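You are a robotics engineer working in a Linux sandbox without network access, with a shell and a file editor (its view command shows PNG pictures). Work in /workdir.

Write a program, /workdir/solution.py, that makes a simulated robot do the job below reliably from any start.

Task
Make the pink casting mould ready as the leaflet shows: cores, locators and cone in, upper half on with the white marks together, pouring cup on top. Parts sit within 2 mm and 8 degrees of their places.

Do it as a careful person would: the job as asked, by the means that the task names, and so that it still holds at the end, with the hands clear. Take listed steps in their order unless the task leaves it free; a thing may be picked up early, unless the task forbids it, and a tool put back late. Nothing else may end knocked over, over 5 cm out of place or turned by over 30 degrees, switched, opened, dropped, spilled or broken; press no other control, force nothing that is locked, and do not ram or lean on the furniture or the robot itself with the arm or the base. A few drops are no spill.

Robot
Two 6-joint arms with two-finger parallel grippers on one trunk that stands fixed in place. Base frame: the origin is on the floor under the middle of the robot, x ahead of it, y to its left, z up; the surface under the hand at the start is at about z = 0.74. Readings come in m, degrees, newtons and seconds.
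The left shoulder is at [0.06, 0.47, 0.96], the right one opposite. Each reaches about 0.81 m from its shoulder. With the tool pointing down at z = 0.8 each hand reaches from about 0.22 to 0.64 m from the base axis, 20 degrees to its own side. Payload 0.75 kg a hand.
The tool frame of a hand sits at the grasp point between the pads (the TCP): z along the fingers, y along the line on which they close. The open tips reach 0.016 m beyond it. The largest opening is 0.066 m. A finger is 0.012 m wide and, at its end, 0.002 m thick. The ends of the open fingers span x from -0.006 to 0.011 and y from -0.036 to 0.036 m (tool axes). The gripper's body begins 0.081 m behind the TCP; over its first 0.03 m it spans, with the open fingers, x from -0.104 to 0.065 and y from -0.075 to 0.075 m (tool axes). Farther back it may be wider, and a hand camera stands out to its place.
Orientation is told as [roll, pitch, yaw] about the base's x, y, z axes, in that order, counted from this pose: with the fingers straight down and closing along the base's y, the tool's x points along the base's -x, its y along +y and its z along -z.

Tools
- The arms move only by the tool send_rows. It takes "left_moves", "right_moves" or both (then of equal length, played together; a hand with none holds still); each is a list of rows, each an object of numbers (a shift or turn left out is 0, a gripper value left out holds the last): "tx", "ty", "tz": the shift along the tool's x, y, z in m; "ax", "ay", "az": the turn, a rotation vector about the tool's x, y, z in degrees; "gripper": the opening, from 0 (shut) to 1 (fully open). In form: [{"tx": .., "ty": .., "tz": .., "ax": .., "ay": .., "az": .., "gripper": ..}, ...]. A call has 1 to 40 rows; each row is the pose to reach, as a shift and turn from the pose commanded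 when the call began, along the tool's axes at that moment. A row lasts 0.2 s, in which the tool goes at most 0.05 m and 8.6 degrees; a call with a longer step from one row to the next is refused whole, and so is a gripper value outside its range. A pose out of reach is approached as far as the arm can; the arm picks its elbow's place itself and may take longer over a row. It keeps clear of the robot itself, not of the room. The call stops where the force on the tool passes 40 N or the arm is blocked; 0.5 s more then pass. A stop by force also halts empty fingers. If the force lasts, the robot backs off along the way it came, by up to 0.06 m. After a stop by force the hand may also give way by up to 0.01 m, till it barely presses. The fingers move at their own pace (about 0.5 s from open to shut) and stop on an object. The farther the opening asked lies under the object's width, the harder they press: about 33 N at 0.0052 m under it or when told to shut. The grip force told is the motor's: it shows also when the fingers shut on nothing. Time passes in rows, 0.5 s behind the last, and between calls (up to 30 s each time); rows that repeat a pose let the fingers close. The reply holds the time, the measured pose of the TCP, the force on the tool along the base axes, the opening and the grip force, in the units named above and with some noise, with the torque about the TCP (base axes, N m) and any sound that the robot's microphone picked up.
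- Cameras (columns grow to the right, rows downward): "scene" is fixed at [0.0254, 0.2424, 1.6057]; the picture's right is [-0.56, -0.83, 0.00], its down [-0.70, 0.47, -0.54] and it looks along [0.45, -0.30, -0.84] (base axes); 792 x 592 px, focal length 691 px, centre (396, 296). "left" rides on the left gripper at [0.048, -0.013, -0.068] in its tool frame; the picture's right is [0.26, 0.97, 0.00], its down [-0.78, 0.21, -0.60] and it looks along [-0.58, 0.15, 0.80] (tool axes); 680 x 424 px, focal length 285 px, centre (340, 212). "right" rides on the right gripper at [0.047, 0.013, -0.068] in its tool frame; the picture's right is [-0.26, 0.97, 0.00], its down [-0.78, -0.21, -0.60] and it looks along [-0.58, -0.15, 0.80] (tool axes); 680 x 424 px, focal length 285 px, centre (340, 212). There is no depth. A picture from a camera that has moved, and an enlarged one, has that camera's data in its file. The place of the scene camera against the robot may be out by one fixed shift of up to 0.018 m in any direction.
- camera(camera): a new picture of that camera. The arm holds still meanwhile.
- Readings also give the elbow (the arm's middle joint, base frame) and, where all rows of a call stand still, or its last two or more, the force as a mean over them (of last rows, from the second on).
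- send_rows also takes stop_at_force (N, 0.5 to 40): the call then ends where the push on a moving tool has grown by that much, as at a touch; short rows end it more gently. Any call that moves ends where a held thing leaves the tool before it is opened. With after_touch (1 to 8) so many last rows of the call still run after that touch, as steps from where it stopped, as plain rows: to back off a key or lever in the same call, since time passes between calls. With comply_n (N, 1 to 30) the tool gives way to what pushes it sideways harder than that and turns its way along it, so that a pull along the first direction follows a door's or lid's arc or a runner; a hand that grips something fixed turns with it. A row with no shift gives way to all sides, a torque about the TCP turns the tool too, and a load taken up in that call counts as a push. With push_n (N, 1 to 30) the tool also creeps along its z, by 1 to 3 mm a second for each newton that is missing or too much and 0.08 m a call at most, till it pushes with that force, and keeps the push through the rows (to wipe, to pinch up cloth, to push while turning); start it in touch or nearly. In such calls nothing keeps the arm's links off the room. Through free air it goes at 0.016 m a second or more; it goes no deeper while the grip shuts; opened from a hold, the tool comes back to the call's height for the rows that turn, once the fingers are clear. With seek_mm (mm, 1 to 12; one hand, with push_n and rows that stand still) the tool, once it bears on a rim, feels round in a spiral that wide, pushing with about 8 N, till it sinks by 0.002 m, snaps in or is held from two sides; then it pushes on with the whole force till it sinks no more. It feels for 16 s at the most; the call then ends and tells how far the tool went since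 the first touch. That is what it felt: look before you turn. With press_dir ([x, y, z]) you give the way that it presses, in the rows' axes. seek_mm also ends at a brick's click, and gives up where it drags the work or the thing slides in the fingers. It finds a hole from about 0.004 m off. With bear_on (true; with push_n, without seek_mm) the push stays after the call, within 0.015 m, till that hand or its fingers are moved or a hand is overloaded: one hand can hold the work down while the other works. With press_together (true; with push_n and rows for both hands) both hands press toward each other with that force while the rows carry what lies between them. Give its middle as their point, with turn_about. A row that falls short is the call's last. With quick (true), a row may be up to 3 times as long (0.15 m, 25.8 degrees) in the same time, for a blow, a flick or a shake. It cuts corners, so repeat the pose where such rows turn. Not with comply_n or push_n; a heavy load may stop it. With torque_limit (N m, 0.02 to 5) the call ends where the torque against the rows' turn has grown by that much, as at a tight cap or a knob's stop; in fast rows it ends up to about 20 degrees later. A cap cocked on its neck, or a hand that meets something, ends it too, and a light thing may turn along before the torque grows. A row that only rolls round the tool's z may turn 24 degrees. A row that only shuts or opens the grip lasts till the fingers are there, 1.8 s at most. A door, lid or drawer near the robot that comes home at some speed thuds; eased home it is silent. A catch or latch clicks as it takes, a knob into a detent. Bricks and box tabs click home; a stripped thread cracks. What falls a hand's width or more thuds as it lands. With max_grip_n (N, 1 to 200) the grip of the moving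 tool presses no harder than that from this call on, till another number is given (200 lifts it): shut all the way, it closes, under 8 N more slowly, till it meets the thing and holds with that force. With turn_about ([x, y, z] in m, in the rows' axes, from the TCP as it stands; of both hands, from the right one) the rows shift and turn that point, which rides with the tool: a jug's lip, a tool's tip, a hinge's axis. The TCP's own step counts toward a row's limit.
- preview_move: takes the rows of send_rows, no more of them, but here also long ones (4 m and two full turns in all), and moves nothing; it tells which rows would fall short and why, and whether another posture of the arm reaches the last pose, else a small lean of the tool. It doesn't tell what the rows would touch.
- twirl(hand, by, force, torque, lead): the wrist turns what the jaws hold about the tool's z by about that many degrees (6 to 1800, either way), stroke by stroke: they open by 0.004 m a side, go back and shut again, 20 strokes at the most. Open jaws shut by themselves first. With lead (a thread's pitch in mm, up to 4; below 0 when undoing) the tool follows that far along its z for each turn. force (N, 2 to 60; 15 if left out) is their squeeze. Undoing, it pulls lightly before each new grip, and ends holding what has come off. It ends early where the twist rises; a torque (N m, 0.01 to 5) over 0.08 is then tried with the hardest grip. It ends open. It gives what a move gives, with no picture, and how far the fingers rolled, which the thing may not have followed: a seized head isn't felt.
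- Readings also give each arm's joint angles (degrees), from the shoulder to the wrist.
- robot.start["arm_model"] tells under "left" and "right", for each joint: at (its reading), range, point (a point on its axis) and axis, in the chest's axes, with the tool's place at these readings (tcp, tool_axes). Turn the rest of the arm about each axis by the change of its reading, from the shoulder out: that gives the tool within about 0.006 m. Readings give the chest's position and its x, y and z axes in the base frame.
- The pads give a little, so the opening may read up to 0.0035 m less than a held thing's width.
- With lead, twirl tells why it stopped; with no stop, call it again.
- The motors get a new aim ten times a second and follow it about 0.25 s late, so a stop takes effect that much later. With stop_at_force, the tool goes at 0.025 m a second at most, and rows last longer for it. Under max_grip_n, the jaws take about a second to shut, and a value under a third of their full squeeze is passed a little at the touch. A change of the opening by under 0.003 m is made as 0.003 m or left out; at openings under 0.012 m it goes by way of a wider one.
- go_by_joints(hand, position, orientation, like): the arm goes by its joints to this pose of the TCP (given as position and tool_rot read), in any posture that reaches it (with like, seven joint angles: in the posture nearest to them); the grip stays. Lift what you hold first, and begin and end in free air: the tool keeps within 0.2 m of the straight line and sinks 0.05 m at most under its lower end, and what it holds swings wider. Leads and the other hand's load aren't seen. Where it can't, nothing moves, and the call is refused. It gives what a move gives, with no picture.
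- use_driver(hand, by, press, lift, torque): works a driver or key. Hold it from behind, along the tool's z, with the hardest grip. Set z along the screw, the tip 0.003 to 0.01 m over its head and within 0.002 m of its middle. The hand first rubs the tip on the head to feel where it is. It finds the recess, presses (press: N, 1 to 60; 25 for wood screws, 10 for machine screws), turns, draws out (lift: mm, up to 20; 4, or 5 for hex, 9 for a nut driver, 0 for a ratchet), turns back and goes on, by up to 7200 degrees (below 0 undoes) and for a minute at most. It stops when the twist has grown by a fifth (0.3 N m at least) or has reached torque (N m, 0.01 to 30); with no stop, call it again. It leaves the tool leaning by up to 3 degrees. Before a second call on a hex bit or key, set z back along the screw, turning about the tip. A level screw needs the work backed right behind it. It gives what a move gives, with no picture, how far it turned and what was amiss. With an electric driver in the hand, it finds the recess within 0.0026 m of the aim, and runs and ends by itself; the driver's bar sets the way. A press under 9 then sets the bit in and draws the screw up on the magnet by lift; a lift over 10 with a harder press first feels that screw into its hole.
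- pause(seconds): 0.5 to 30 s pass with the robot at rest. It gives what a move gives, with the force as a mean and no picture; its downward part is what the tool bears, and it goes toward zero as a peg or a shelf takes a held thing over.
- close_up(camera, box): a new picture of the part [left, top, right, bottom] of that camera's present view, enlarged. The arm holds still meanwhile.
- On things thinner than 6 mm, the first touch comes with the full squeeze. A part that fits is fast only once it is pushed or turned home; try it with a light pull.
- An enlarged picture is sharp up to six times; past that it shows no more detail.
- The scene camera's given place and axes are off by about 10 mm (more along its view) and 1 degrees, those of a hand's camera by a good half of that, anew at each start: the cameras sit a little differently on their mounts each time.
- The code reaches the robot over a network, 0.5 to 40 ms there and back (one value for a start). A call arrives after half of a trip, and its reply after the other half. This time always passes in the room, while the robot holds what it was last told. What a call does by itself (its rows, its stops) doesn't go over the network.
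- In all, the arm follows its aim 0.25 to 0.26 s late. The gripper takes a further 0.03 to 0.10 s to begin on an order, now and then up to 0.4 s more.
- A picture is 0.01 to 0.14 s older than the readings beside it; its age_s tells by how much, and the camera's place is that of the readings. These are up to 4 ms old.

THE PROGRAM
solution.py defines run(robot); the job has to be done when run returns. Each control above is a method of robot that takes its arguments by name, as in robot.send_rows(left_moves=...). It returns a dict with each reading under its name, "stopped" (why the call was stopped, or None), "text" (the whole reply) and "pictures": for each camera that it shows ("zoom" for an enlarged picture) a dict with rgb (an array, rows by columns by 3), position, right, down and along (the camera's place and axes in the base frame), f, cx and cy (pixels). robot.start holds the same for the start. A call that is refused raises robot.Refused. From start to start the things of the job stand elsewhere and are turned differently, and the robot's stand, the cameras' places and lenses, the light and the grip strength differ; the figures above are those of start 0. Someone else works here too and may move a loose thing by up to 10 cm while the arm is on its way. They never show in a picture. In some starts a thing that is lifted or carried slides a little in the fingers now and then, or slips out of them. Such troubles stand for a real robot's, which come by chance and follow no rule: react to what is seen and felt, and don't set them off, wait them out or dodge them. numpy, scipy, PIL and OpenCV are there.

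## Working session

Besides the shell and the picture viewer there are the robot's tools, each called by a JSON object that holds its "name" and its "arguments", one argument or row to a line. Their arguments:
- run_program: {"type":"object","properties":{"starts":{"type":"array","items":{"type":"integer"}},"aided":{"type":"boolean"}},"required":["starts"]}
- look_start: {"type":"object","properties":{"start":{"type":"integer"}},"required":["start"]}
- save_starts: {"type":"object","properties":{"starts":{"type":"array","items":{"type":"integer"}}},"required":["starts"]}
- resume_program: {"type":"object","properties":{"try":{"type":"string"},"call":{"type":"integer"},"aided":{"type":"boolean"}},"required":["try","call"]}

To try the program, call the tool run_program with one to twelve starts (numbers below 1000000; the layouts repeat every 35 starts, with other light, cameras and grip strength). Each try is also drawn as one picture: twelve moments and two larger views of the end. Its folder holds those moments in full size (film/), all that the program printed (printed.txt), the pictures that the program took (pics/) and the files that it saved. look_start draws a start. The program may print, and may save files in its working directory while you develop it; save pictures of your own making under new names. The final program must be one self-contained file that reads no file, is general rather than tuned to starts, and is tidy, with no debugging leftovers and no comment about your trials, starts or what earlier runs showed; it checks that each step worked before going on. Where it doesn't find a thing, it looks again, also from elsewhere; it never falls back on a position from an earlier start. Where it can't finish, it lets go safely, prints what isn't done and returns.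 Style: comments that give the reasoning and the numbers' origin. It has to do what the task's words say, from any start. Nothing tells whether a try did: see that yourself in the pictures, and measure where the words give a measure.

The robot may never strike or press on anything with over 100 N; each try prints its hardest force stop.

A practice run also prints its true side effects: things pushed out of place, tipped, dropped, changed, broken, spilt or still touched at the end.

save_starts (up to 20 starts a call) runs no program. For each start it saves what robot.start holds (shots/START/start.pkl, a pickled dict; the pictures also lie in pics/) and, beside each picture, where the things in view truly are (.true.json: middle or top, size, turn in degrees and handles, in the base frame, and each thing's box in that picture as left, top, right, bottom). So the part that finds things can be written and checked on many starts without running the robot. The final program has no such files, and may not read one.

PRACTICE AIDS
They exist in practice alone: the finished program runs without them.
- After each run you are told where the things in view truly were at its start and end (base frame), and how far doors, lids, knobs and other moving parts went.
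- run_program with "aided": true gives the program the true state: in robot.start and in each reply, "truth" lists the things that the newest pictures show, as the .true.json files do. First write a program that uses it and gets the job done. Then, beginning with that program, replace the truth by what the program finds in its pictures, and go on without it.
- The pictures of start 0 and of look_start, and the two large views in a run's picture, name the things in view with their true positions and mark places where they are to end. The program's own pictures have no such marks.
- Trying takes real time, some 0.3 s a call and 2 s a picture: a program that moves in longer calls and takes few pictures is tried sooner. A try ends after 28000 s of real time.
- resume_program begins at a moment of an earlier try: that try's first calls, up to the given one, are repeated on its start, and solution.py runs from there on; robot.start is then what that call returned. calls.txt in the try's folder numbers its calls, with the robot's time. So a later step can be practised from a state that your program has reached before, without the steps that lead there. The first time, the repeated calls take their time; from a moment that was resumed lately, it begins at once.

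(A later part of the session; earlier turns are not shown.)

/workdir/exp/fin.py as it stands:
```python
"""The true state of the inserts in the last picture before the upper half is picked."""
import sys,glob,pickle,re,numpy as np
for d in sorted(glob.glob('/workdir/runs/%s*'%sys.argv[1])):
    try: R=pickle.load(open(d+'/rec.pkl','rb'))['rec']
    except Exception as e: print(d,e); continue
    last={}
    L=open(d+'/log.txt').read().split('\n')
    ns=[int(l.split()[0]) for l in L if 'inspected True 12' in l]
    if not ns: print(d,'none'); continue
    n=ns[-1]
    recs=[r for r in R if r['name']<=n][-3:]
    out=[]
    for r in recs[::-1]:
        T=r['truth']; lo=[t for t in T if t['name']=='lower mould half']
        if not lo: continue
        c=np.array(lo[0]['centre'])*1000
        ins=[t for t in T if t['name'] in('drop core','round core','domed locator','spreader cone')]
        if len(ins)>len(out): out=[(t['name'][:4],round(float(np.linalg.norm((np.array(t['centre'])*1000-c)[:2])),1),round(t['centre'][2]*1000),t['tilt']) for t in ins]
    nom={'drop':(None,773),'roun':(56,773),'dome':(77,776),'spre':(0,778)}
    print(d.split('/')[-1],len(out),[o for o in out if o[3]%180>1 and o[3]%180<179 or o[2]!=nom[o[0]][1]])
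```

{"name": "run_program", "arguments": {
  "starts": [35,36,37,38,39,40,41,42,43,44,45,46],
  "aided": true
}}

```text
start 35: the program ran to its end; ended at 998 s after 633 calls; force stops 0; side effects: none; picture: runs/020_start35/film.png
truly, at the start (base frame, m): lower mould half middle [0.46, -0.073, 0.762], turned -90.0 degrees; drop core middle [0.366, 0.066, 0.763], turned -53.0 degrees; drop core middle [0.329, -0.07, 0.751], turned 151.0 degrees; drop core middle [0.59, 0.225, 0.751], turned -28.0 degrees; drop core middle [0.325, 0.099, 0.751], turned 86.0 degrees; round core middle [0.344, -0.036, 0.763], turned -156.0 degrees; round core middle [0.347, 0.148, 0.763], turned 153.0 degrees; round core middle [0.403, 0.225, 0.763], turned 16.0 degrees; round core middle [0.484, 0.062, 0.763], turned -90.0 degrees; domed locator middle [0.445, 0.151, 0.762], turned -55.0 degrees; domed locator middle [0.417, 0.064, 0.762], turned 44.0 degrees; domed locator middle [0.56, 0.074, 0.762], turned -57.0 degrees; spreader cone middle [0.618, 0.028, 0.75], turned 142.0 degrees; upper mould half middle [0.515, -0.301, 0.773], turned 16.0 degrees; pouring cup middle [0.497, 0.215, 0.775], turned -152.0 degrees; mould board middle [0.46, -0.073, 0.753], turned -90.0 degrees
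truly, at the end (base frame, m): lower mould half middle [0.461, -0.072, 0.762], turned -90.0 degrees; spreader cone middle [0.461, -0.072, 0.778], turned 138.0 degrees; upper mould half middle [0.462, -0.072, 0.793], turned -90.0 degrees; pouring cup middle [0.462, -0.072, 0.823], turned 150.0 degrees; folded work t-shirt middle [0.472, 0.441, 0.769], turned -89.0 degrees; folded work t-shirt middle [0.478, 0.433, 0.749], turned -91.0 degrees; polishing cloth middle [0.508, -0.547, 0.756], its own corners [[0.424, -0.513, 0.741], [0.404, -0.595, 0.742], [0.574, -0.545, 0.741], [0.545, -0.422, 0.741]], 32% lying open
156 ASIDE cone
163 LOSE cone [370. 181. 762.] lean 137
485   seated locator False 0.80 0.96 0.6 6.6 TRUE [1.2 0.3 0. ] t0
485 LOSE locator [478.   1. 776.] lean 0
633 END 1538s cpu 34s pics 174 c1 d1.1 d1 d1 d1 r1 r1.1 r1.1 r1 l1.1 l1.1 l1 u1.1 p1

start 36: the program ran to its end; ended at 1198 s after 742 calls; force stops 0; side effects: none; picture: runs/020_start36/film.png
truly, at the start (base frame, m): lower mould half middle [0.46, -0.073, 0.762], turned -90.0 degrees; drop core middle [0.383, 0.077, 0.763], turned 38.0 degrees; drop core middle [0.434, 0.108, 0.763], turned -115.0 degrees; drop core middle [0.346, 0.114, 0.763], turned -131.0 degrees; drop core middle [0.598, -0.143, 0.745], turned -82.0 degrees; round core middle [0.329, -0.012, 0.751], turned 172.0 degrees; round core middle [0.42, 0.169, 0.763], turned 77.0 degrees; round core middle [0.576, 0.146, 0.763], turned 155.0 degrees; round core middle [0.472, 0.073, 0.763], turned 64.0 degrees; domed locator middle [0.474, 0.148, 0.762], turned 9.0 degrees; domed locator middle [0.432, 0.062, 0.762], turned -90.0 degrees; domed locator middle [0.319, -0.081, 0.747], turned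 91.0 degrees; spreader cone middle [0.563, 0.071, 0.764], turned 140.0 degrees; upper mould half middle [0.46, -0.298, 0.773], turned -55.0 degrees; pouring cup middle [0.53, 0.207, 0.775], turned -90.0 degrees; mould board middle [0.46, -0.073, 0.753], turned -90.0 degrees
truly, at the end (base frame, m): lower mould half middle [0.459, -0.075, 0.762], turned -91.0 degrees; spreader cone middle [0.459, -0.075, 0.778], turned 78.0 degrees; upper mould half middle [0.459, -0.075, 0.793], turned -91.0 degrees; pouring cup middle [0.459, -0.074, 0.823], turned -72.0 degrees; folded work t-shirt middle [0.472, 0.441, 0.769], turned -89.0 degrees; folded work t-shirt middle [0.478, 0.433, 0.749], turned -91.0 degrees; polishing cloth middle [0.508, -0.547, 0.756], its own corners [[0.424, -0.513, 0.741], [0.404, -0.595, 0.742], [0.574, -0.545, 0.741], [0.545, -0.422, 0.741]], 32% lying open
145 STOPPED send_rows stopped in row 7 (left hand): the held thing left the tool; the commande
146 restate left [-0.  -1.8 -0.5 -0.   0.3  0.3]
147 NO GRIP gap 0.0
147 LOSE cone [517. -12. 762.] lean 2
195 CANNOT PUT
197 ASIDE cone
203 LOSE cone [270.  79. 752.] lean 0
742 END 1855s cpu 49s pics 206 c1.1 c1 d1 d1 d1 d1 r1 r1 r1 r1 l1 l1.1 l1.1 l1 u1 p1

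start 37: the program ran to its end; ended at 1237 s after 726 calls; force stops 0; side effects: none; picture: runs/020_start37/film.png
truly, at the start (base frame, m): lower mould half middle [0.41, -0.073, 0.762], turned -90.0 degrees; drop core middle [0.331, 0.075, 0.763], turned -133.0 degrees; drop core middle [0.267, -0.084, 0.749], turned -89.0 degrees; drop core middle [0.41, 0.125, 0.763], turned -25.0 degrees; drop core middle [0.265, 0.035, 0.749], turned -92.0 degrees; round core middle [0.454, 0.104, 0.763], turned -131.0 degrees; round core middle [0.526, 0.202, 0.763], turned -110.0 degrees; round core middle [0.293, 0.184, 0.763], turned -124.0 degrees; round core middle [0.454, 0.054, 0.763], turned 50.0 degrees; domed locator middle [0.281, 0.128, 0.75], turned -147.0 degrees; domed locator middle [0.382, 0.062, 0.762], turned -90.0 degrees; domed locator middle [0.523, -0.104, 0.762], turned -52.0 degrees; spreader cone middle [0.545, 0.062, 0.757], turned -93.0 degrees; upper mould half middle [0.41, -0.298, 0.773], turned -55.0 degrees; pouring cup middle [0.453, 0.19, 0.775], turned 114.0 degrees; mould board middle [0.41, -0.073, 0.753], turned -90.0 degrees
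truly, at the end (base frame, m): lower mould half middle [0.412, -0.066, 0.762], turned -93.0 degrees; spreader cone middle [0.412, -0.066, 0.778], turned -119.0 degrees; upper mould half middle [0.413, -0.066, 0.793], turned -93.0 degrees; pouring cup middle [0.412, -0.066, 0.823], turned -150.0 degrees; folded work t-shirt middle [0.422, 0.441, 0.769], turned -89.0 degrees; folded work t-shirt middle [0.428, 0.433, 0.749], turned -91.0 degrees; polishing cloth middle [0.458, -0.547, 0.756], its own corners [[0.374, -0.513, 0.741], [0.354, -0.595, 0.742], [0.524, -0.545, 0.741], [0.495, -0.422, 0.741]], 32% lying open
257   confirm drop core 0.12 False [ 0.2  0.2 -0.1  0.   0.  -0.3] TRUE [ 0.3 14.4 -1.1] t90
257 LOSE drop core [332.  17. 758.] lean 90
302 NO GRIP gap 16.6
305 LOSE drop core [330.  20. 758.] lean 90
326 CANNOT PUT
375 ASIDE drop core
381 LOSE drop core [ 331. -200.  758.] lean 90
726 END 2085s cpu 62s pics 197 c1 d1 d1 d1 d1.1 r2.1 r1 r1 r1.1 l1.1 l1.1 l1.1 u1 p1

start 38: the program ran to its end; ended at 879 s after 542 calls; force stops 0; side effects: none; picture: runs/020_start38/film.png
truly, at the start (base frame, m): lower mould half middle [0.41, 0.027, 0.762], turned -90.0 degrees; drop core middle [0.332, 0.162, 0.763], turned -80.0 degrees; drop core middle [0.551, 0.195, 0.751], turned -134.0 degrees; drop core middle [0.3, 0.233, 0.763], turned 149.0 degrees; drop core middle [0.272, 0.061, 0.751], turned -101.0 degrees; round core middle [0.539, 0.033, 0.751], turned 124.0 degrees; round core middle [0.417, 0.327, 0.763], turned 98.0 degrees; round core middle [0.51, 0.253, 0.763], turned -97.0 degrees; round core middle [0.434, 0.162, 0.763], turned -90.0 degrees; domed locator middle [0.472, 0.217, 0.762], turned 143.0 degrees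; domed locator middle [0.382, 0.162, 0.762], turned -90.0 degrees; domed locator middle [0.509, -0.089, 0.762], turned 100.0 degrees; spreader cone middle [0.543, -0.005, 0.752], turned 173.0 degrees; upper mould half middle [0.378, -0.193, 0.773], turned 9.0 degrees; pouring cup middle [0.304, 0.316, 0.775], turned -111.0 degrees; mould board middle [0.41, 0.027, 0.753], turned -90.0 degrees
truly, at the end (base frame, m): lower mould half middle [0.405, 0.033, 0.762], turned -89.0 degrees; spreader cone middle [0.405, 0.033, 0.778], turned 159.0 degrees; upper mould half middle [0.405, 0.033, 0.793], turned -89.0 degrees; pouring cup middle [0.405, 0.034, 0.823], turned -124.0 degrees; folded work t-shirt middle [0.422, 0.541, 0.769], turned -89.0 degrees; polishing cloth middle [0.458, -0.447, 0.756], its own corners [[0.374, -0.413, 0.741], [0.354, -0.495, 0.742], [0.524, -0.445, 0.741], [0.495, -0.322, 0.741]], 32% lying open; folded work t-shirt middle [0.428, 0.533, 0.749], turned -91.0 degrees
150 ASIDE cone
156 LOSE cone [ 481. -269.  764.] lean 0
167 ASIDE cone
173 LOSE cone [ 481. -270.  764.] lean 0
231   learn left [-3.7  4.9 -0.1  0.   0.  -0.1] False
473   learn left [-1.8  2.4 -0.1  0.1 -0.   1.4] False
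542 END 1475s cpu 32s pics 161 c1 d1.1 d1 d1 d1.1 r1 r1 r1 r1 l1 l1 l1.1 u1.1 p1

start 39: the program ran to its end; ended at 1168 s after 772 calls; force stops 0; side effects: none; picture: runs/020_start39/film.png
truly, at the start (base frame, m): lower mould half middle [0.41, 0.027, 0.762], turned -90.0 degrees; drop core middle [0.317, 0.177, 0.763], turned -103.0 degrees; drop core middle [0.547, 0.203, 0.749], turned 94.0 degrees; drop core middle [0.324, 0.222, 0.763], turned -20.0 degrees; drop core middle [0.516, 0.152, 0.763], turned 34.0 degrees; round core middle [0.297, 0.142, 0.763], turned -33.0 degrees; round core middle [0.423, 0.338, 0.763], turned -139.0 degrees; round core middle [0.299, 0.339, 0.763], turned 13.0 degrees; round core middle [0.455, 0.158, 0.763], turned -29.0 degrees; domed locator middle [0.308, 0.259, 0.762], turned 4.0 degrees; domed locator middle [0.38, 0.143, 0.762], turned 76.0 degrees; domed locator middle [0.529, 0.027, 0.762], turned 74.0 degrees; spreader cone middle [0.486, 0.209, 0.764], turned -90.0 degrees; upper mould half middle [0.393, -0.214, 0.773], turned -5.0 degrees; pouring cup middle [0.513, 0.313, 0.775], turned -15.0 degrees; mould board middle [0.41, 0.027, 0.753], turned -90.0 degrees
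truly, at the end (base frame, m): lower mould half middle [0.41, 0.028, 0.762], turned -90.0 degrees; spreader cone middle [0.41, 0.028, 0.778], turned -119.0 degrees; upper mould half middle [0.41, 0.028, 0.793], turned -90.0 degrees; pouring cup middle [0.41, 0.028, 0.823], turned -17.0 degrees; folded work t-shirt middle [0.422, 0.541, 0.769], turned -89.0 degrees; polishing cloth middle [0.458, -0.447, 0.756], its own corners [[0.374, -0.413, 0.741], [0.354, -0.495, 0.742], [0.524, -0.445, 0.741], [0.495, -0.322, 0.741]], 32% lying open; folded work t-shirt middle [0.428, 0.533, 0.749], turned -91.0 degrees
173 missing {'round core': 1}
558   seated locator False 0.21 0.96 0.2 4.3 TRUE [-3.5  0.1  2. ] t21
558 LOSE locator [437.  98. 776.] lean 0
586 CANNOT PUT
588 ASIDE locator
594 LOSE locator [331. 119. 762.] lean 0
772 END 1933s cpu 55s pics 246 c1 d1 d1 d2.1 d1.1 r1 r1 r1.1 r1 l1.1 l1.1 l1 l1.1 l1 u2 p1

start 40: the program ran to its end; ended at 1054 s after 645 calls; force stops 0; side effects: none; picture: runs/020_start40/film.png
truly, at the start (base frame, m): lower mould half middle [0.41, -0.023, 0.762], turned -90.0 degrees; drop core middle [0.332, 0.112, 0.763], turned -80.0 degrees; drop core middle [0.492, 0.121, 0.763], turned 142.0 degrees; drop core middle [0.511, 0.196, 0.763], turned -76.0 degrees; drop core middle [0.276, 0.025, 0.751], turned -72.0 degrees; round core middle [0.278, 0.107, 0.751], turned 107.0 degrees; round core middle [0.431, 0.29, 0.763], turned 121.0 degrees; round core middle [0.31, 0.26, 0.763], turned 116.0 degrees; round core middle [0.434, 0.112, 0.763], turned -90.0 degrees; domed locator middle [0.349, 0.232, 0.762], turned 26.0 degrees; domed locator middle [0.364, 0.11, 0.762], turned -69.0 degrees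; domed locator middle [0.556, -0.069, 0.747], turned 89.0 degrees; spreader cone middle [0.564, -0.009, 0.75], turned 144.0 degrees; upper mould half middle [0.333, -0.259, 0.773], turned 80.0 degrees; pouring cup middle [0.441, 0.208, 0.775], turned -120.0 degrees; mould board middle [0.41, -0.023, 0.753], turned -90.0 degrees
truly, at the end (base frame, m): lower mould half middle [0.406, -0.013, 0.762], turned -89.0 degrees; spreader cone middle [0.406, -0.012, 0.778], turned 16.0 degrees; upper mould half middle [0.407, -0.013, 0.793], turned -89.0 degrees; pouring cup middle [0.407, -0.012, 0.823], turned -121.0 degrees; folded work t-shirt middle [0.422, 0.491, 0.769], turned -89.0 degrees; folded work t-shirt middle [0.428, 0.483, 0.749], turned -91.0 degrees; polishing cloth middle [0.458, -0.497, 0.756], its own corners [[0.374, -0.463, 0.741], [0.354, -0.545, 0.742], [0.524, -0.495, 0.741], [0.495, -0.372, 0.741]], 32% lying open
155 missing {'cone': 1}
199 ASIDE cone
206 LOSE cone [ 320. -129.  762.] lean 137
304   learn left [-1.6  3.8  0.4 -0.   0.  -0.8] False
304 LOSE drop core [370.  15. 773.] lean 0
449   learn left [ 0.7  2.2  0.1 -0.2 -0.2  1.7] False
449 LOSE round core [463. -20. 773.] lean 0
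645 END 1727s cpu 37s pics 196 c1.1 d1.1 d1.1 d2 d2 r1 r1.1 r1.1 r1.1 l1 l1.1 l1 u1 p1

start 41: the program ran to its end; ended at 1169 s after 715 calls; force stops 0; side effects: none; picture: runs/020_start41/film.png
truly, at the start (base frame, m): lower mould half middle [0.41, -0.023, 0.762], turned -90.0 degrees; drop core middle [0.332, 0.112, 0.763], turned -80.0 degrees; drop core middle [0.291, -0.063, 0.763], turned -24.0 degrees; drop core middle [0.28, 0.21, 0.751], turned -30.0 degrees; drop core middle [0.559, -0.023, 0.745], turned -79.0 degrees; round core middle [0.528, -0.075, 0.763], turned -78.0 degrees; round core middle [0.383, 0.283, 0.763], turned -91.0 degrees; round core middle [0.293, 0.259, 0.763], turned 57.0 degrees; round core middle [0.366, 0.123, 0.763], turned -146.0 degrees; domed locator middle [0.539, 0.237, 0.75], turned 138.0 degrees; domed locator middle [0.398, 0.115, 0.762], turned -64.0 degrees; domed locator middle [0.244, -0.023, 0.747], turned 92.0 degrees; spreader cone middle [0.275, 0.149, 0.757], turned -125.0 degrees; upper mould half middle [0.478, -0.232, 0.773], turned -88.0 degrees; pouring cup middle [0.462, 0.22, 0.775], turned 93.0 degrees; mould board middle [0.41, -0.023, 0.753], turned -90.0 degrees
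truly, at the end (base frame, m): lower mould half middle [0.404, -0.017, 0.762], turned -89.0 degrees; spreader cone middle [0.404, -0.017, 0.778], turned -47.0 degrees; upper mould half middle [0.405, -0.016, 0.793], turned -89.0 degrees; pouring cup middle [0.404, -0.016, 0.823], turned 7.0 degrees; folded work t-shirt middle [0.422, 0.491, 0.769], turned -89.0 degrees; folded work t-shirt middle [0.428, 0.483, 0.749], turned -91.0 degrees; polishing cloth middle [0.458, -0.497, 0.756], its own corners [[0.374, -0.463, 0.741], [0.354, -0.545, 0.742], [0.524, -0.495, 0.741], [0.495, -0.372, 0.741]], 32% lying open
152 missing {'drop core': 1}
226   learn left [-3.   5.3 -0.   0.1 -0.  -1.1] False
299 missing {'drop core': 1}
349 ASIDE drop core
356 LOSE drop core [ 331. -130.  759.] lean 90
604   learn left [-3.   0.4  0.2 -0.   0.   1.8] False
715 END 1713s cpu 48s pics 207 c1 d1 d1.1 d1 d1 r1 r1 r1 r2 l1 l1.1 l1 u1.1 p1.1

start 42: the program ran to its end; ended at 976 s after 620 calls; force stops 0; side effects: none; picture: runs/020_start42/film.png
truly, at the start (base frame, m): lower mould half middle [0.46, -0.073, 0.762], turned -90.0 degrees; drop core middle [0.382, 0.062, 0.763], turned -80.0 degrees; drop core middle [0.595, -0.126, 0.751], turned -107.0 degrees; drop core middle [0.59, 0.254, 0.748], turned 166.0 degrees; drop core middle [0.323, 0.108, 0.751], turned 38.0 degrees; round core middle [0.449, 0.102, 0.763], turned 125.0 degrees; round core middle [0.316, 0.154, 0.747], turned 90.0 degrees; round core middle [0.481, 0.241, 0.763], turned 156.0 degrees; round core middle [0.484, 0.062, 0.763], turned -90.0 degrees; domed locator middle [0.414, 0.209, 0.762], turned 162.0 degrees; domed locator middle [0.416, 0.08, 0.762], turned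 5.0 degrees; domed locator middle [0.593, -0.089, 0.75], turned -116.0 degrees; spreader cone middle [0.323, -0.006, 0.752], turned -157.0 degrees; upper mould half middle [0.44, -0.302, 0.773], turned -76.0 degrees; pouring cup middle [0.53, 0.207, 0.775], turned -90.0 degrees; mould board middle [0.46, -0.073, 0.753], turned -90.0 degrees
truly, at the end (base frame, m): lower mould half middle [0.461, -0.08, 0.762], turned -90.0 degrees; spreader cone middle [0.461, -0.079, 0.778], turned 176.0 degrees; upper mould half middle [0.462, -0.079, 0.793], turned -90.0 degrees; pouring cup middle [0.461, -0.079, 0.823], turned -109.0 degrees; folded work t-shirt middle [0.472, 0.441, 0.769], turned -89.0 degrees; folded work t-shirt middle [0.478, 0.433, 0.749], turned -91.0 degrees; polishing cloth middle [0.508, -0.547, 0.756], its own corners [[0.424, -0.513, 0.741], [0.404, -0.595, 0.742], [0.574, -0.545, 0.741], [0.545, -0.422, 0.741]], 32% lying open
201   learn right [-1.3 -3.6 -0.2 -0.   0.   0.9] False
201 LOSE drop core [ 418. -111.  773.] lean 0
266 ASIDE drop core
272 LOSE drop core [400. 160. 758.] lean 90
331   learn left [ 1.2 -5.3  0.   0.3 -0.3 -0.1] False
551 STOPPED send_rows stopped in row 9 (right hand): the held thing left the tool; the command
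552 restate right [ 0.  -1.3 -0.4 -0.6  0.1  0.7]
620 END 1712s cpu 34s pics 176 c1 d1.1 d1.1 d1 d1 r1 r1 r1 r2 l1.1 l2.1 l1 u1 p1

start 43: the program ran to its end; ended at 809 s after 515 calls; force stops 0; side effects: none; picture: runs/020_start43/film.png
truly, at the start (base frame, m): lower mould half middle [0.41, -0.073, 0.762], turned -90.0 degrees; drop core middle [0.332, 0.062, 0.763], turned -80.0 degrees; drop core middle [0.526, 0.041, 0.763], turned -56.0 degrees; drop core middle [0.352, 0.165, 0.763], turned 18.0 degrees; drop core middle [0.307, 0.11, 0.763], turned -46.0 degrees; round core middle [0.295, -0.019, 0.763], turned 66.0 degrees; round core middle [0.451, 0.152, 0.763], turned 163.0 degrees; round core middle [0.35, 0.234, 0.763], turned 5.0 degrees; round core middle [0.423, 0.055, 0.763], turned -55.0 degrees; domed locator middle [0.516, 0.176, 0.762], turned -152.0 degrees; domed locator middle [0.372, 0.056, 0.762], turned 56.0 degrees; domed locator middle [0.529, -0.067, 0.762], turned 27.0 degrees; spreader cone middle [0.43, 0.1, 0.764], turned 158.0 degrees; upper mould half middle [0.41, -0.298, 0.773], turned -55.0 degrees; pouring cup middle [0.448, 0.208, 0.775], turned -65.0 degrees; mould board middle [0.41, -0.073, 0.753], turned -90.0 degrees
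truly, at the end (base frame, m): lower mould half middle [0.407, -0.074, 0.762], turned -89.0 degrees; spreader cone middle [0.407, -0.074, 0.778], turned 151.0 degrees; upper mould half middle [0.407, -0.073, 0.793], turned -89.0 degrees; pouring cup middle [0.407, -0.074, 0.823], turned -34.0 degrees; folded work t-shirt middle [0.422, 0.441, 0.769], turned -89.0 degrees; folded work t-shirt middle [0.428, 0.433, 0.749], turned -91.0 degrees; polishing cloth middle [0.458, -0.547, 0.756], its own corners [[0.374, -0.513, 0.741], [0.354, -0.595, 0.742], [0.524, -0.545, 0.741], [0.495, -0.422, 0.741]], 32% lying open
186   learn left [-2.3 -1.6 -0.1 -0.   0.1  1.1] False
288   seated round core False 0.58 0.73 0.5 2.1 TRUE [-1.8  2.4  0. ] t5
288 LOSE round core [401. -18. 773.] lean 0
515 END 1362s cpu 24s pics 155 c1 d1.1 d1 d1 d1.1 r1.1 r1 r1 r1.1 l1 l1 l1.1 u1 p1

start 44: the program ran to its end; ended at 1098 s after 678 calls; force stops 0; side effects: none; picture: runs/020_start44/film.png
truly, at the start (base frame, m): lower mould half middle [0.46, -0.073, 0.762], turned -90.0 degrees; drop core middle [0.399, 0.068, 0.763], turned 106.0 degrees; drop core middle [0.348, 0.103, 0.763], turned -50.0 degrees; drop core middle [0.609, 0.111, 0.745], turned -91.0 degrees; drop core middle [0.32, -0.051, 0.745], turned 92.0 degrees; round core middle [0.597, -0.104, 0.751], turned 11.0 degrees; round core middle [0.566, 0.187, 0.763], turned 103.0 degrees; round core middle [0.52, 0.181, 0.763], turned 77.0 degrees; round core middle [0.462, 0.065, 0.763], turned -23.0 degrees; domed locator middle [0.557, 0.155, 0.762], turned -91.0 degrees; domed locator middle [0.432, 0.062, 0.762], turned -90.0 degrees; domed locator middle [0.595, 0.061, 0.75],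 turned -47.0 degrees; spreader cone middle [0.325, -0.121, 0.757], turned -169.0 degrees; upper mould half middle [0.504, -0.298, 0.773], turned 21.0 degrees; pouring cup middle [0.374, 0.181, 0.775], turned -9.0 degrees; mould board middle [0.46, -0.073, 0.753], turned -90.0 degrees
truly, at the end (base frame, m): lower mould half middle [0.46, -0.075, 0.762], turned -91.0 degrees; upper mould half middle [0.46, -0.075, 0.793], turned -90.0 degrees; pouring cup middle [0.46, -0.075, 0.823], turned -95.0 degrees; folded work t-shirt middle [0.472, 0.441, 0.769], turned -89.0 degrees; polishing cloth middle [0.508, -0.547, 0.756], its own corners [[0.424, -0.513, 0.741], [0.404, -0.595, 0.742], [0.574, -0.545, 0.741], [0.545, -0.422, 0.741]], 32% lying open
220 ASIDE drop core
226 LOSE drop core [ 282. -127.  752.] lean 90
298 ASIDE drop core
306 LOSE drop core [280. 179. 747.] lean 90
374   seated drop core False 0.24 0.27 0.1 4.4 TRUE [ 1.7 -3.1  5. ] t166
374 LOSE drop core [496. -34. 773.] lean 0
678 END 1773s cpu 58s pics 191 c1 d1 d1 d1 d1.1 d1.1 r1 r1 r1 r1 l1 l1 l1 u1 p1

start 45: the program ran to its end; ended at 876 s after 582 calls; force stops 0; side effects: none; picture: runs/020_start45/film.png
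truly, at the start (base frame, m): lower mould half middle [0.41, -0.023, 0.762], turned -90.0 degrees; drop core middle [0.332, 0.112, 0.763], turned -80.0 degrees; drop core middle [0.298, 0.086, 0.763], turned -15.0 degrees; drop core middle [0.28, 0.22, 0.751], turned 150.0 degrees; drop core middle [0.542, 0.015, 0.751], turned 90.0 degrees; round core middle [0.273, 0.164, 0.751], turned 1.0 degrees; round core middle [0.424, 0.29, 0.763], turned 45.0 degrees; round core middle [0.446, 0.201, 0.763], turned 78.0 degrees; round core middle [0.43, 0.086, 0.763], turned 93.0 degrees; domed locator middle [0.343, 0.277, 0.762], turned 149.0 degrees; domed locator middle [0.382, 0.112, 0.762], turned -90.0 degrees; domed locator middle [0.386, 0.152, 0.762], turned -127.0 degrees; spreader cone middle [0.562, 0.1, 0.75], turned 53.0 degrees; upper mould half middle [0.436, -0.255, 0.773], turned 79.0 degrees; pouring cup middle [0.526, 0.228, 0.775], turned -112.0 degrees; mould board middle [0.41, -0.023, 0.753], turned -90.0 degrees
truly, at the end (base frame, m): lower mould half middle [0.404, -0.012, 0.762], turned -89.0 degrees; spreader cone middle [0.404, -0.012, 0.778], turned 150.0 degrees; upper mould half middle [0.404, -0.011, 0.793], turned -89.0 degrees; pouring cup middle [0.404, -0.01, 0.823], turned -147.0 degrees; folded work t-shirt middle [0.422, 0.491, 0.769], turned -89.0 degrees; folded work t-shirt middle [0.428, 0.483, 0.749], turned -91.0 degrees; polishing cloth middle [0.458, -0.497, 0.756], its own corners [[0.374, -0.463, 0.741], [0.354, -0.545, 0.742], [0.524, -0.495, 0.741], [0.495, -0.372, 0.741]], 32% lying open
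234   seated drop core False 0.30 0.48 0.2 3.4 TRUE [ 1.1 -2.   3. ] t12
234 LOSE drop core [367.  16. 773.] lean 0
254   learn left [-5.7  6.7 -0.  -0.   0.1  0.5] False
315 CANNOT PUT
355   learn left [-0.3  5.1 -0.2  0.3 -0.1 -0.2] False
355 LOSE round core [398.  41. 773.] lean 0
582 END 1609s cpu 28s pics 179 c1.1 d1 d1.1 d1 d1 d1 d1 r1.1 r1 r1 r1 l1 l1 l1.1 u2.2 p1

start 46: the program ran to its end; ended at 971 s after 621 calls; force stops 0; side effects: none; picture: runs/020_start46/film.png
truly, at the start (base frame, m): lower mould half middle [0.46, -0.073, 0.762], turned -90.0 degrees; drop core middle [0.382, 0.062, 0.763], turned -80.0 degrees; drop core middle [0.59, 0.114, 0.751], turned -93.0 degrees; drop core middle [0.548, 0.186, 0.763], turned -79.0 degrees; drop core middle [0.576, 0.026, 0.763], turned 33.0 degrees; round core middle [0.323, -0.08, 0.747], turned -92.0 degrees; round core middle [0.478, 0.223, 0.763], turned -143.0 degrees; round core middle [0.605, 0.178, 0.747], turned -92.0 degrees; round core middle [0.494, 0.049, 0.763], turned 69.0 degrees; domed locator middle [0.353, 0.169, 0.762], turned 171.0 degrees; domed locator middle [0.432, 0.062, 0.762], turned -90.0 degrees; domed locator middle [0.595, 0.084, 0.75], turned -142.0 degrees; spreader cone middle [0.536, 0.109, 0.764], turned -90.0 degrees; upper mould half middle [0.534, -0.314, 0.773], turned 90.0 degrees; pouring cup middle [0.45, 0.123, 0.775], turned -18.0 degrees; mould board middle [0.46, -0.073, 0.753], turned -90.0 degrees
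truly, at the end (base frame, m): lower mould half middle [0.46, -0.073, 0.762], turned -90.0 degrees; spreader cone middle [0.46, -0.074, 0.778], turned -79.0 degrees; upper mould half middle [0.46, -0.074, 0.793], turned -90.0 degrees; pouring cup middle [0.461, -0.074, 0.823], turned 35.0 degrees; folded work t-shirt middle [0.472, 0.441, 0.769], turned -89.0 degrees; folded work t-shirt middle [0.478, 0.433, 0.749], turned -91.0 degrees; polishing cloth middle [0.508, -0.547, 0.756], its own corners [[0.424, -0.513, 0.741], [0.404, -0.595, 0.742], [0.574, -0.545, 0.741], [0.545, -0.422, 0.741]], 32% lying open
514 LOSE locator [529. -98. 776.] lean 0
621 END 1531s cpu 33s pics 184 c1 d1 d1 d1 d1 r1 r1.1 r3.1 r1 l1 l1.1 l1.1 l1 u1 p1
```

```bash
cd /workdir && ./py exp/fin.py 020; for s in 39 40 41; do echo == $s; grep -v TEXT runs/020_start$s/log.txt | grep -E "examine|recognise|missing|survey" | head -70 | cut -c1-120 | awk '/examine/{e=$0; if(p)print p; p=$0; next} /recognise/{p=""; if($0~/None/||$(NF-5)+0<0.4)print e,"|",$0; next} {if(p)print p; p=""; print}'; done
```

```text
020_start35 12 []
020_start36 12 []
020_start37 12 []
020_start38 12 []
020_start39 12 []
020_start40 12 []
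020_start41 12 []
020_start42 12 []
020_start43 12 []
020_start44 12 []
020_start45 12 []
020_start46 12 []
== 39
  38 survey 12 ()
 110 examine [326. 218. 762.] |  114   recognise drop core [325. 218. 764.] lean 1 0.61 TRUE [-0.7  1.3 -1. ] t0
 114 examine [318. 176. 762.] |  119   recognise drop core [317. 176. 763.] lean 0 0.71 TRUE [ 0.7 -1.5 -0.1] t0
 129 examine [458. 154. 762.]
 131 examine [676. 238. 762.] |  135   recognise pouring cup [698. 210. 738.] lean 87 0.09 TRUE [-184.6  100.7   36.6] t0
 135 examine [660. 232. 762.] |  140   recognise pouring cup [690. 206. 739.] lean 80 0.10 TRUE [-176.3  104.3   36.1] t0
 140 examine [658. 352. 762.]
 142 examine [564. 330. 762.]
 144 examine [416.  20. 762.]
 146 examine [658. 392. 762.] |  151   recognise pouring cup [667. 419. 765.] lean 63 0.07 TRUE [-154.  -108.5    9.8] t0
 151 examine [692. 246. 762.] |  156   recognise pouring cup [710. 226. 746.] lean 66 0.06 TRUE [-196.2   85.    29.4] t0
 156 examine [656. 374. 762.] |  161   recognise pouring cup [677. 400. 759.] lean 40 0.07 TRUE [-163.1  -89.6   16.4] t0
 161 examine [658. 410. 762.]
 161 examine [ 794. -174.  762.]
 162 examine [708. 252. 762.] |  167   recognise pouring cup [733. 223. 741.] lean 70 0.05 TRUE [-219.5   87.6   33.8] t0
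 167 examine [526. 194. 762.]
 169 examine [664. 336. 762.] |  173   recognise pouring cup [696. 390. 756.] lean 72 0.05 TRUE [-182.9  -79.8   18.7] t0
 173 missing {'round core': 1}
 415 survey 12 (0.25,)
 443 examine [654. 410. 762.] |  449   recognise pouring cup [679. 425. 749.] lean 43 0.07 TRUE [-165.3 -114.3   26. ] t0
 449 examine [ 366. -402.  762.] |  455   recognise drop core [ 365. -428.  747.] lean 81 0.03 TRUE [ 10.3 417.7  25.8] t0
 455 examine [ 350. -412.  762.] |  460   recognise drop core [ 367. -434.  763.] lean 80 0.05 TRUE [  8.5 423.8  10.4] t0
 460 examine [480. 298. 762.] |  466   recognise locator [473. 301. 758.] lean 93 0.30 TRUE [-165.1  -44.2    3.9] t0
 466 examine [668. 398. 762.] |  471   recognise pouring cup [681. 424. 757.] lean 62 0.07 TRUE [-167.9 -113.    18.1] t0
 471 examine [316. 386. 762.]
 473 examine [410. -30. 762.]
 476 examine [390. 196. 762.] |  480   recognise round core [391. 200. 763.] lean 0 0.72 TRUE [-1.  -0.7  0. ] t0
 480 missing {}
 626 survey 12 ()
== 40
  38 survey 12 ()
  77 examine [274. 108. 762.] |   85   recognise round core [274. 109. 750.] lean 0 0.82 TRUE [ 0.2 -0.3  0.9] t0
  85 examine [328. 114. 762.] |   89   recognise drop core [327. 114. 763.] lean 1 0.78 TRUE [ 2.1 -0.3  0.2] t0
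  89 examine [360. 112. 762.] |   93   recognise locator [360. 111. 762.] lean 1 0.90 TRUE [ 0.2 -0.2  0.3] t0
  98 examine [446. 194. 762.] |  102   recognise pouring cup [439. 201. 766.] lean 7 0.23 TRUE [-1.   7.9  9.1] t0
 107 examine [474. 252. 762.] |  111   recognise locator [476. 256. 760.] lean 85 0.40 TRUE [-130.2  -22.7    2. ] t0
 119 examine [346. 234. 762.] |  123   recognise locator [345. 233. 762.] lean 0 0.95 TRUE [ 0.4 -0.   0.3] t0
 127 examine [556. -12. 762.] |  133   recognise cone [559.  -6. 764.] lean 6 0.19 TRUE [  1.5  -1.6 -14.5] t137
 144 examine [654. 298. 762.] |  149   recognise pouring cup [687. 312. 760.] lean 74 0.07 TRUE [-249.5 -102.6   15.4] t0
 149 examine [198. 292. 762.] |  155   recognise pouring cup [193. 269. 742.] lean 32 0.07 TRUE [244.6 -59.5  33. ] t0
 155 missing {'cone': 1}
 155 survey 12 (0.25,)
 183 examine [ 838. -136.  762.]
 183 examine [ 800. -166.  762.]
 190 missing {}
== 41
  37 survey 12 ()
  71 examine [532. -72. 762.] |   75   recognise round core [529. -74. 762.] lean 1 0.78 TRUE [ 0.1 -0.4  0.6] t0
  75 examine [556. -32. 762.]
  84 examine [334. 112. 762.] |   89   recognise drop core [331. 112. 763.] lean 0 0.76 TRUE [ 2.   0.2 -0.2] t0
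  94 examine [282. 210. 762.] |   99   recognise drop core [281. 208. 751.] lean 1 0.72 TRUE [ 0.9  2.  -0.1] t0
  99 examine [292. 256. 762.] |  104   recognise round core [295. 259. 763.] lean 0 0.79 TRUE [-0.2  0.1  0. ] t0
 108 examine [384. 282. 762.] |  113   recognise round core [385. 283. 763.] lean 0 0.77 TRUE [-0.3  0.2 -0. ] t0
 118 examine [250. -12. 762.] |  123   recognise locator [245. -22. 747.] lean 90 0.69 TRUE [ 0.3 -0.2  0.1] t90
 123 examine [292. -62. 762.] |  130   recognise drop core [291. -65. 763.] lean 0 0.69 TRUE [ 1.2  2.3 -0.1] t0
 138 examine [ 392. -442.  762.] |  144   recognise drop core [ 401. -461.  755.] lean 97 0.03 TRUE [-108.   397.9    8. ] t0
 144 examine [732. 136. 762.]
 146 examine [ 584. -214.  762.] |  151   recognise pouring cup [ 604. -240.  731.] lean 66 0.08 TRUE [-140.8  460.5   43.9] t0
 151 examine [716. 146. 762.]
 152 missing {'drop core': 1}
 251 survey 12 (0.25,)
 279 examine [482. 256. 762.] |  286   recognise locator [479. 264. 753.] lean 36 0.29 TRUE [ 61.2 -26.5  -3.2] t0
 286 examine [560. -22. 762.] |  292   recognise drop core [565. -12. 776.] lean 95 0.21 TRUE [ -4.7 -11.1 -31.3] t90
 292 examine [740.  36. 762.]
 292 examine [750. 122. 762.]
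 292 examine [734.  66. 762.]
 292 examine [658. 320. 762.]
 292 examine [702. 152. 762.]
 292 examine [766. 116. 762.]
 292 examine [ 582. -264.  762.] |  298   recognise pouring cup [ 613. -245.  745.] lean 80 0.09 TRUE [-149.9  465.7   30.4] t0
 298 examine [710. 120. 762.]
 299 examine [706.  62. 762.]
 299 examine [728.  82. 762.]
 299 examine [734.   2. 762.]
 299 examine [658. 338. 762.]
 299 examine [732. 276. 762.]
 299 missing {'drop core': 1}
 299 survey 12 (0.18,)
 328 examine [484. 250. 762.]
 337 missing {}
```

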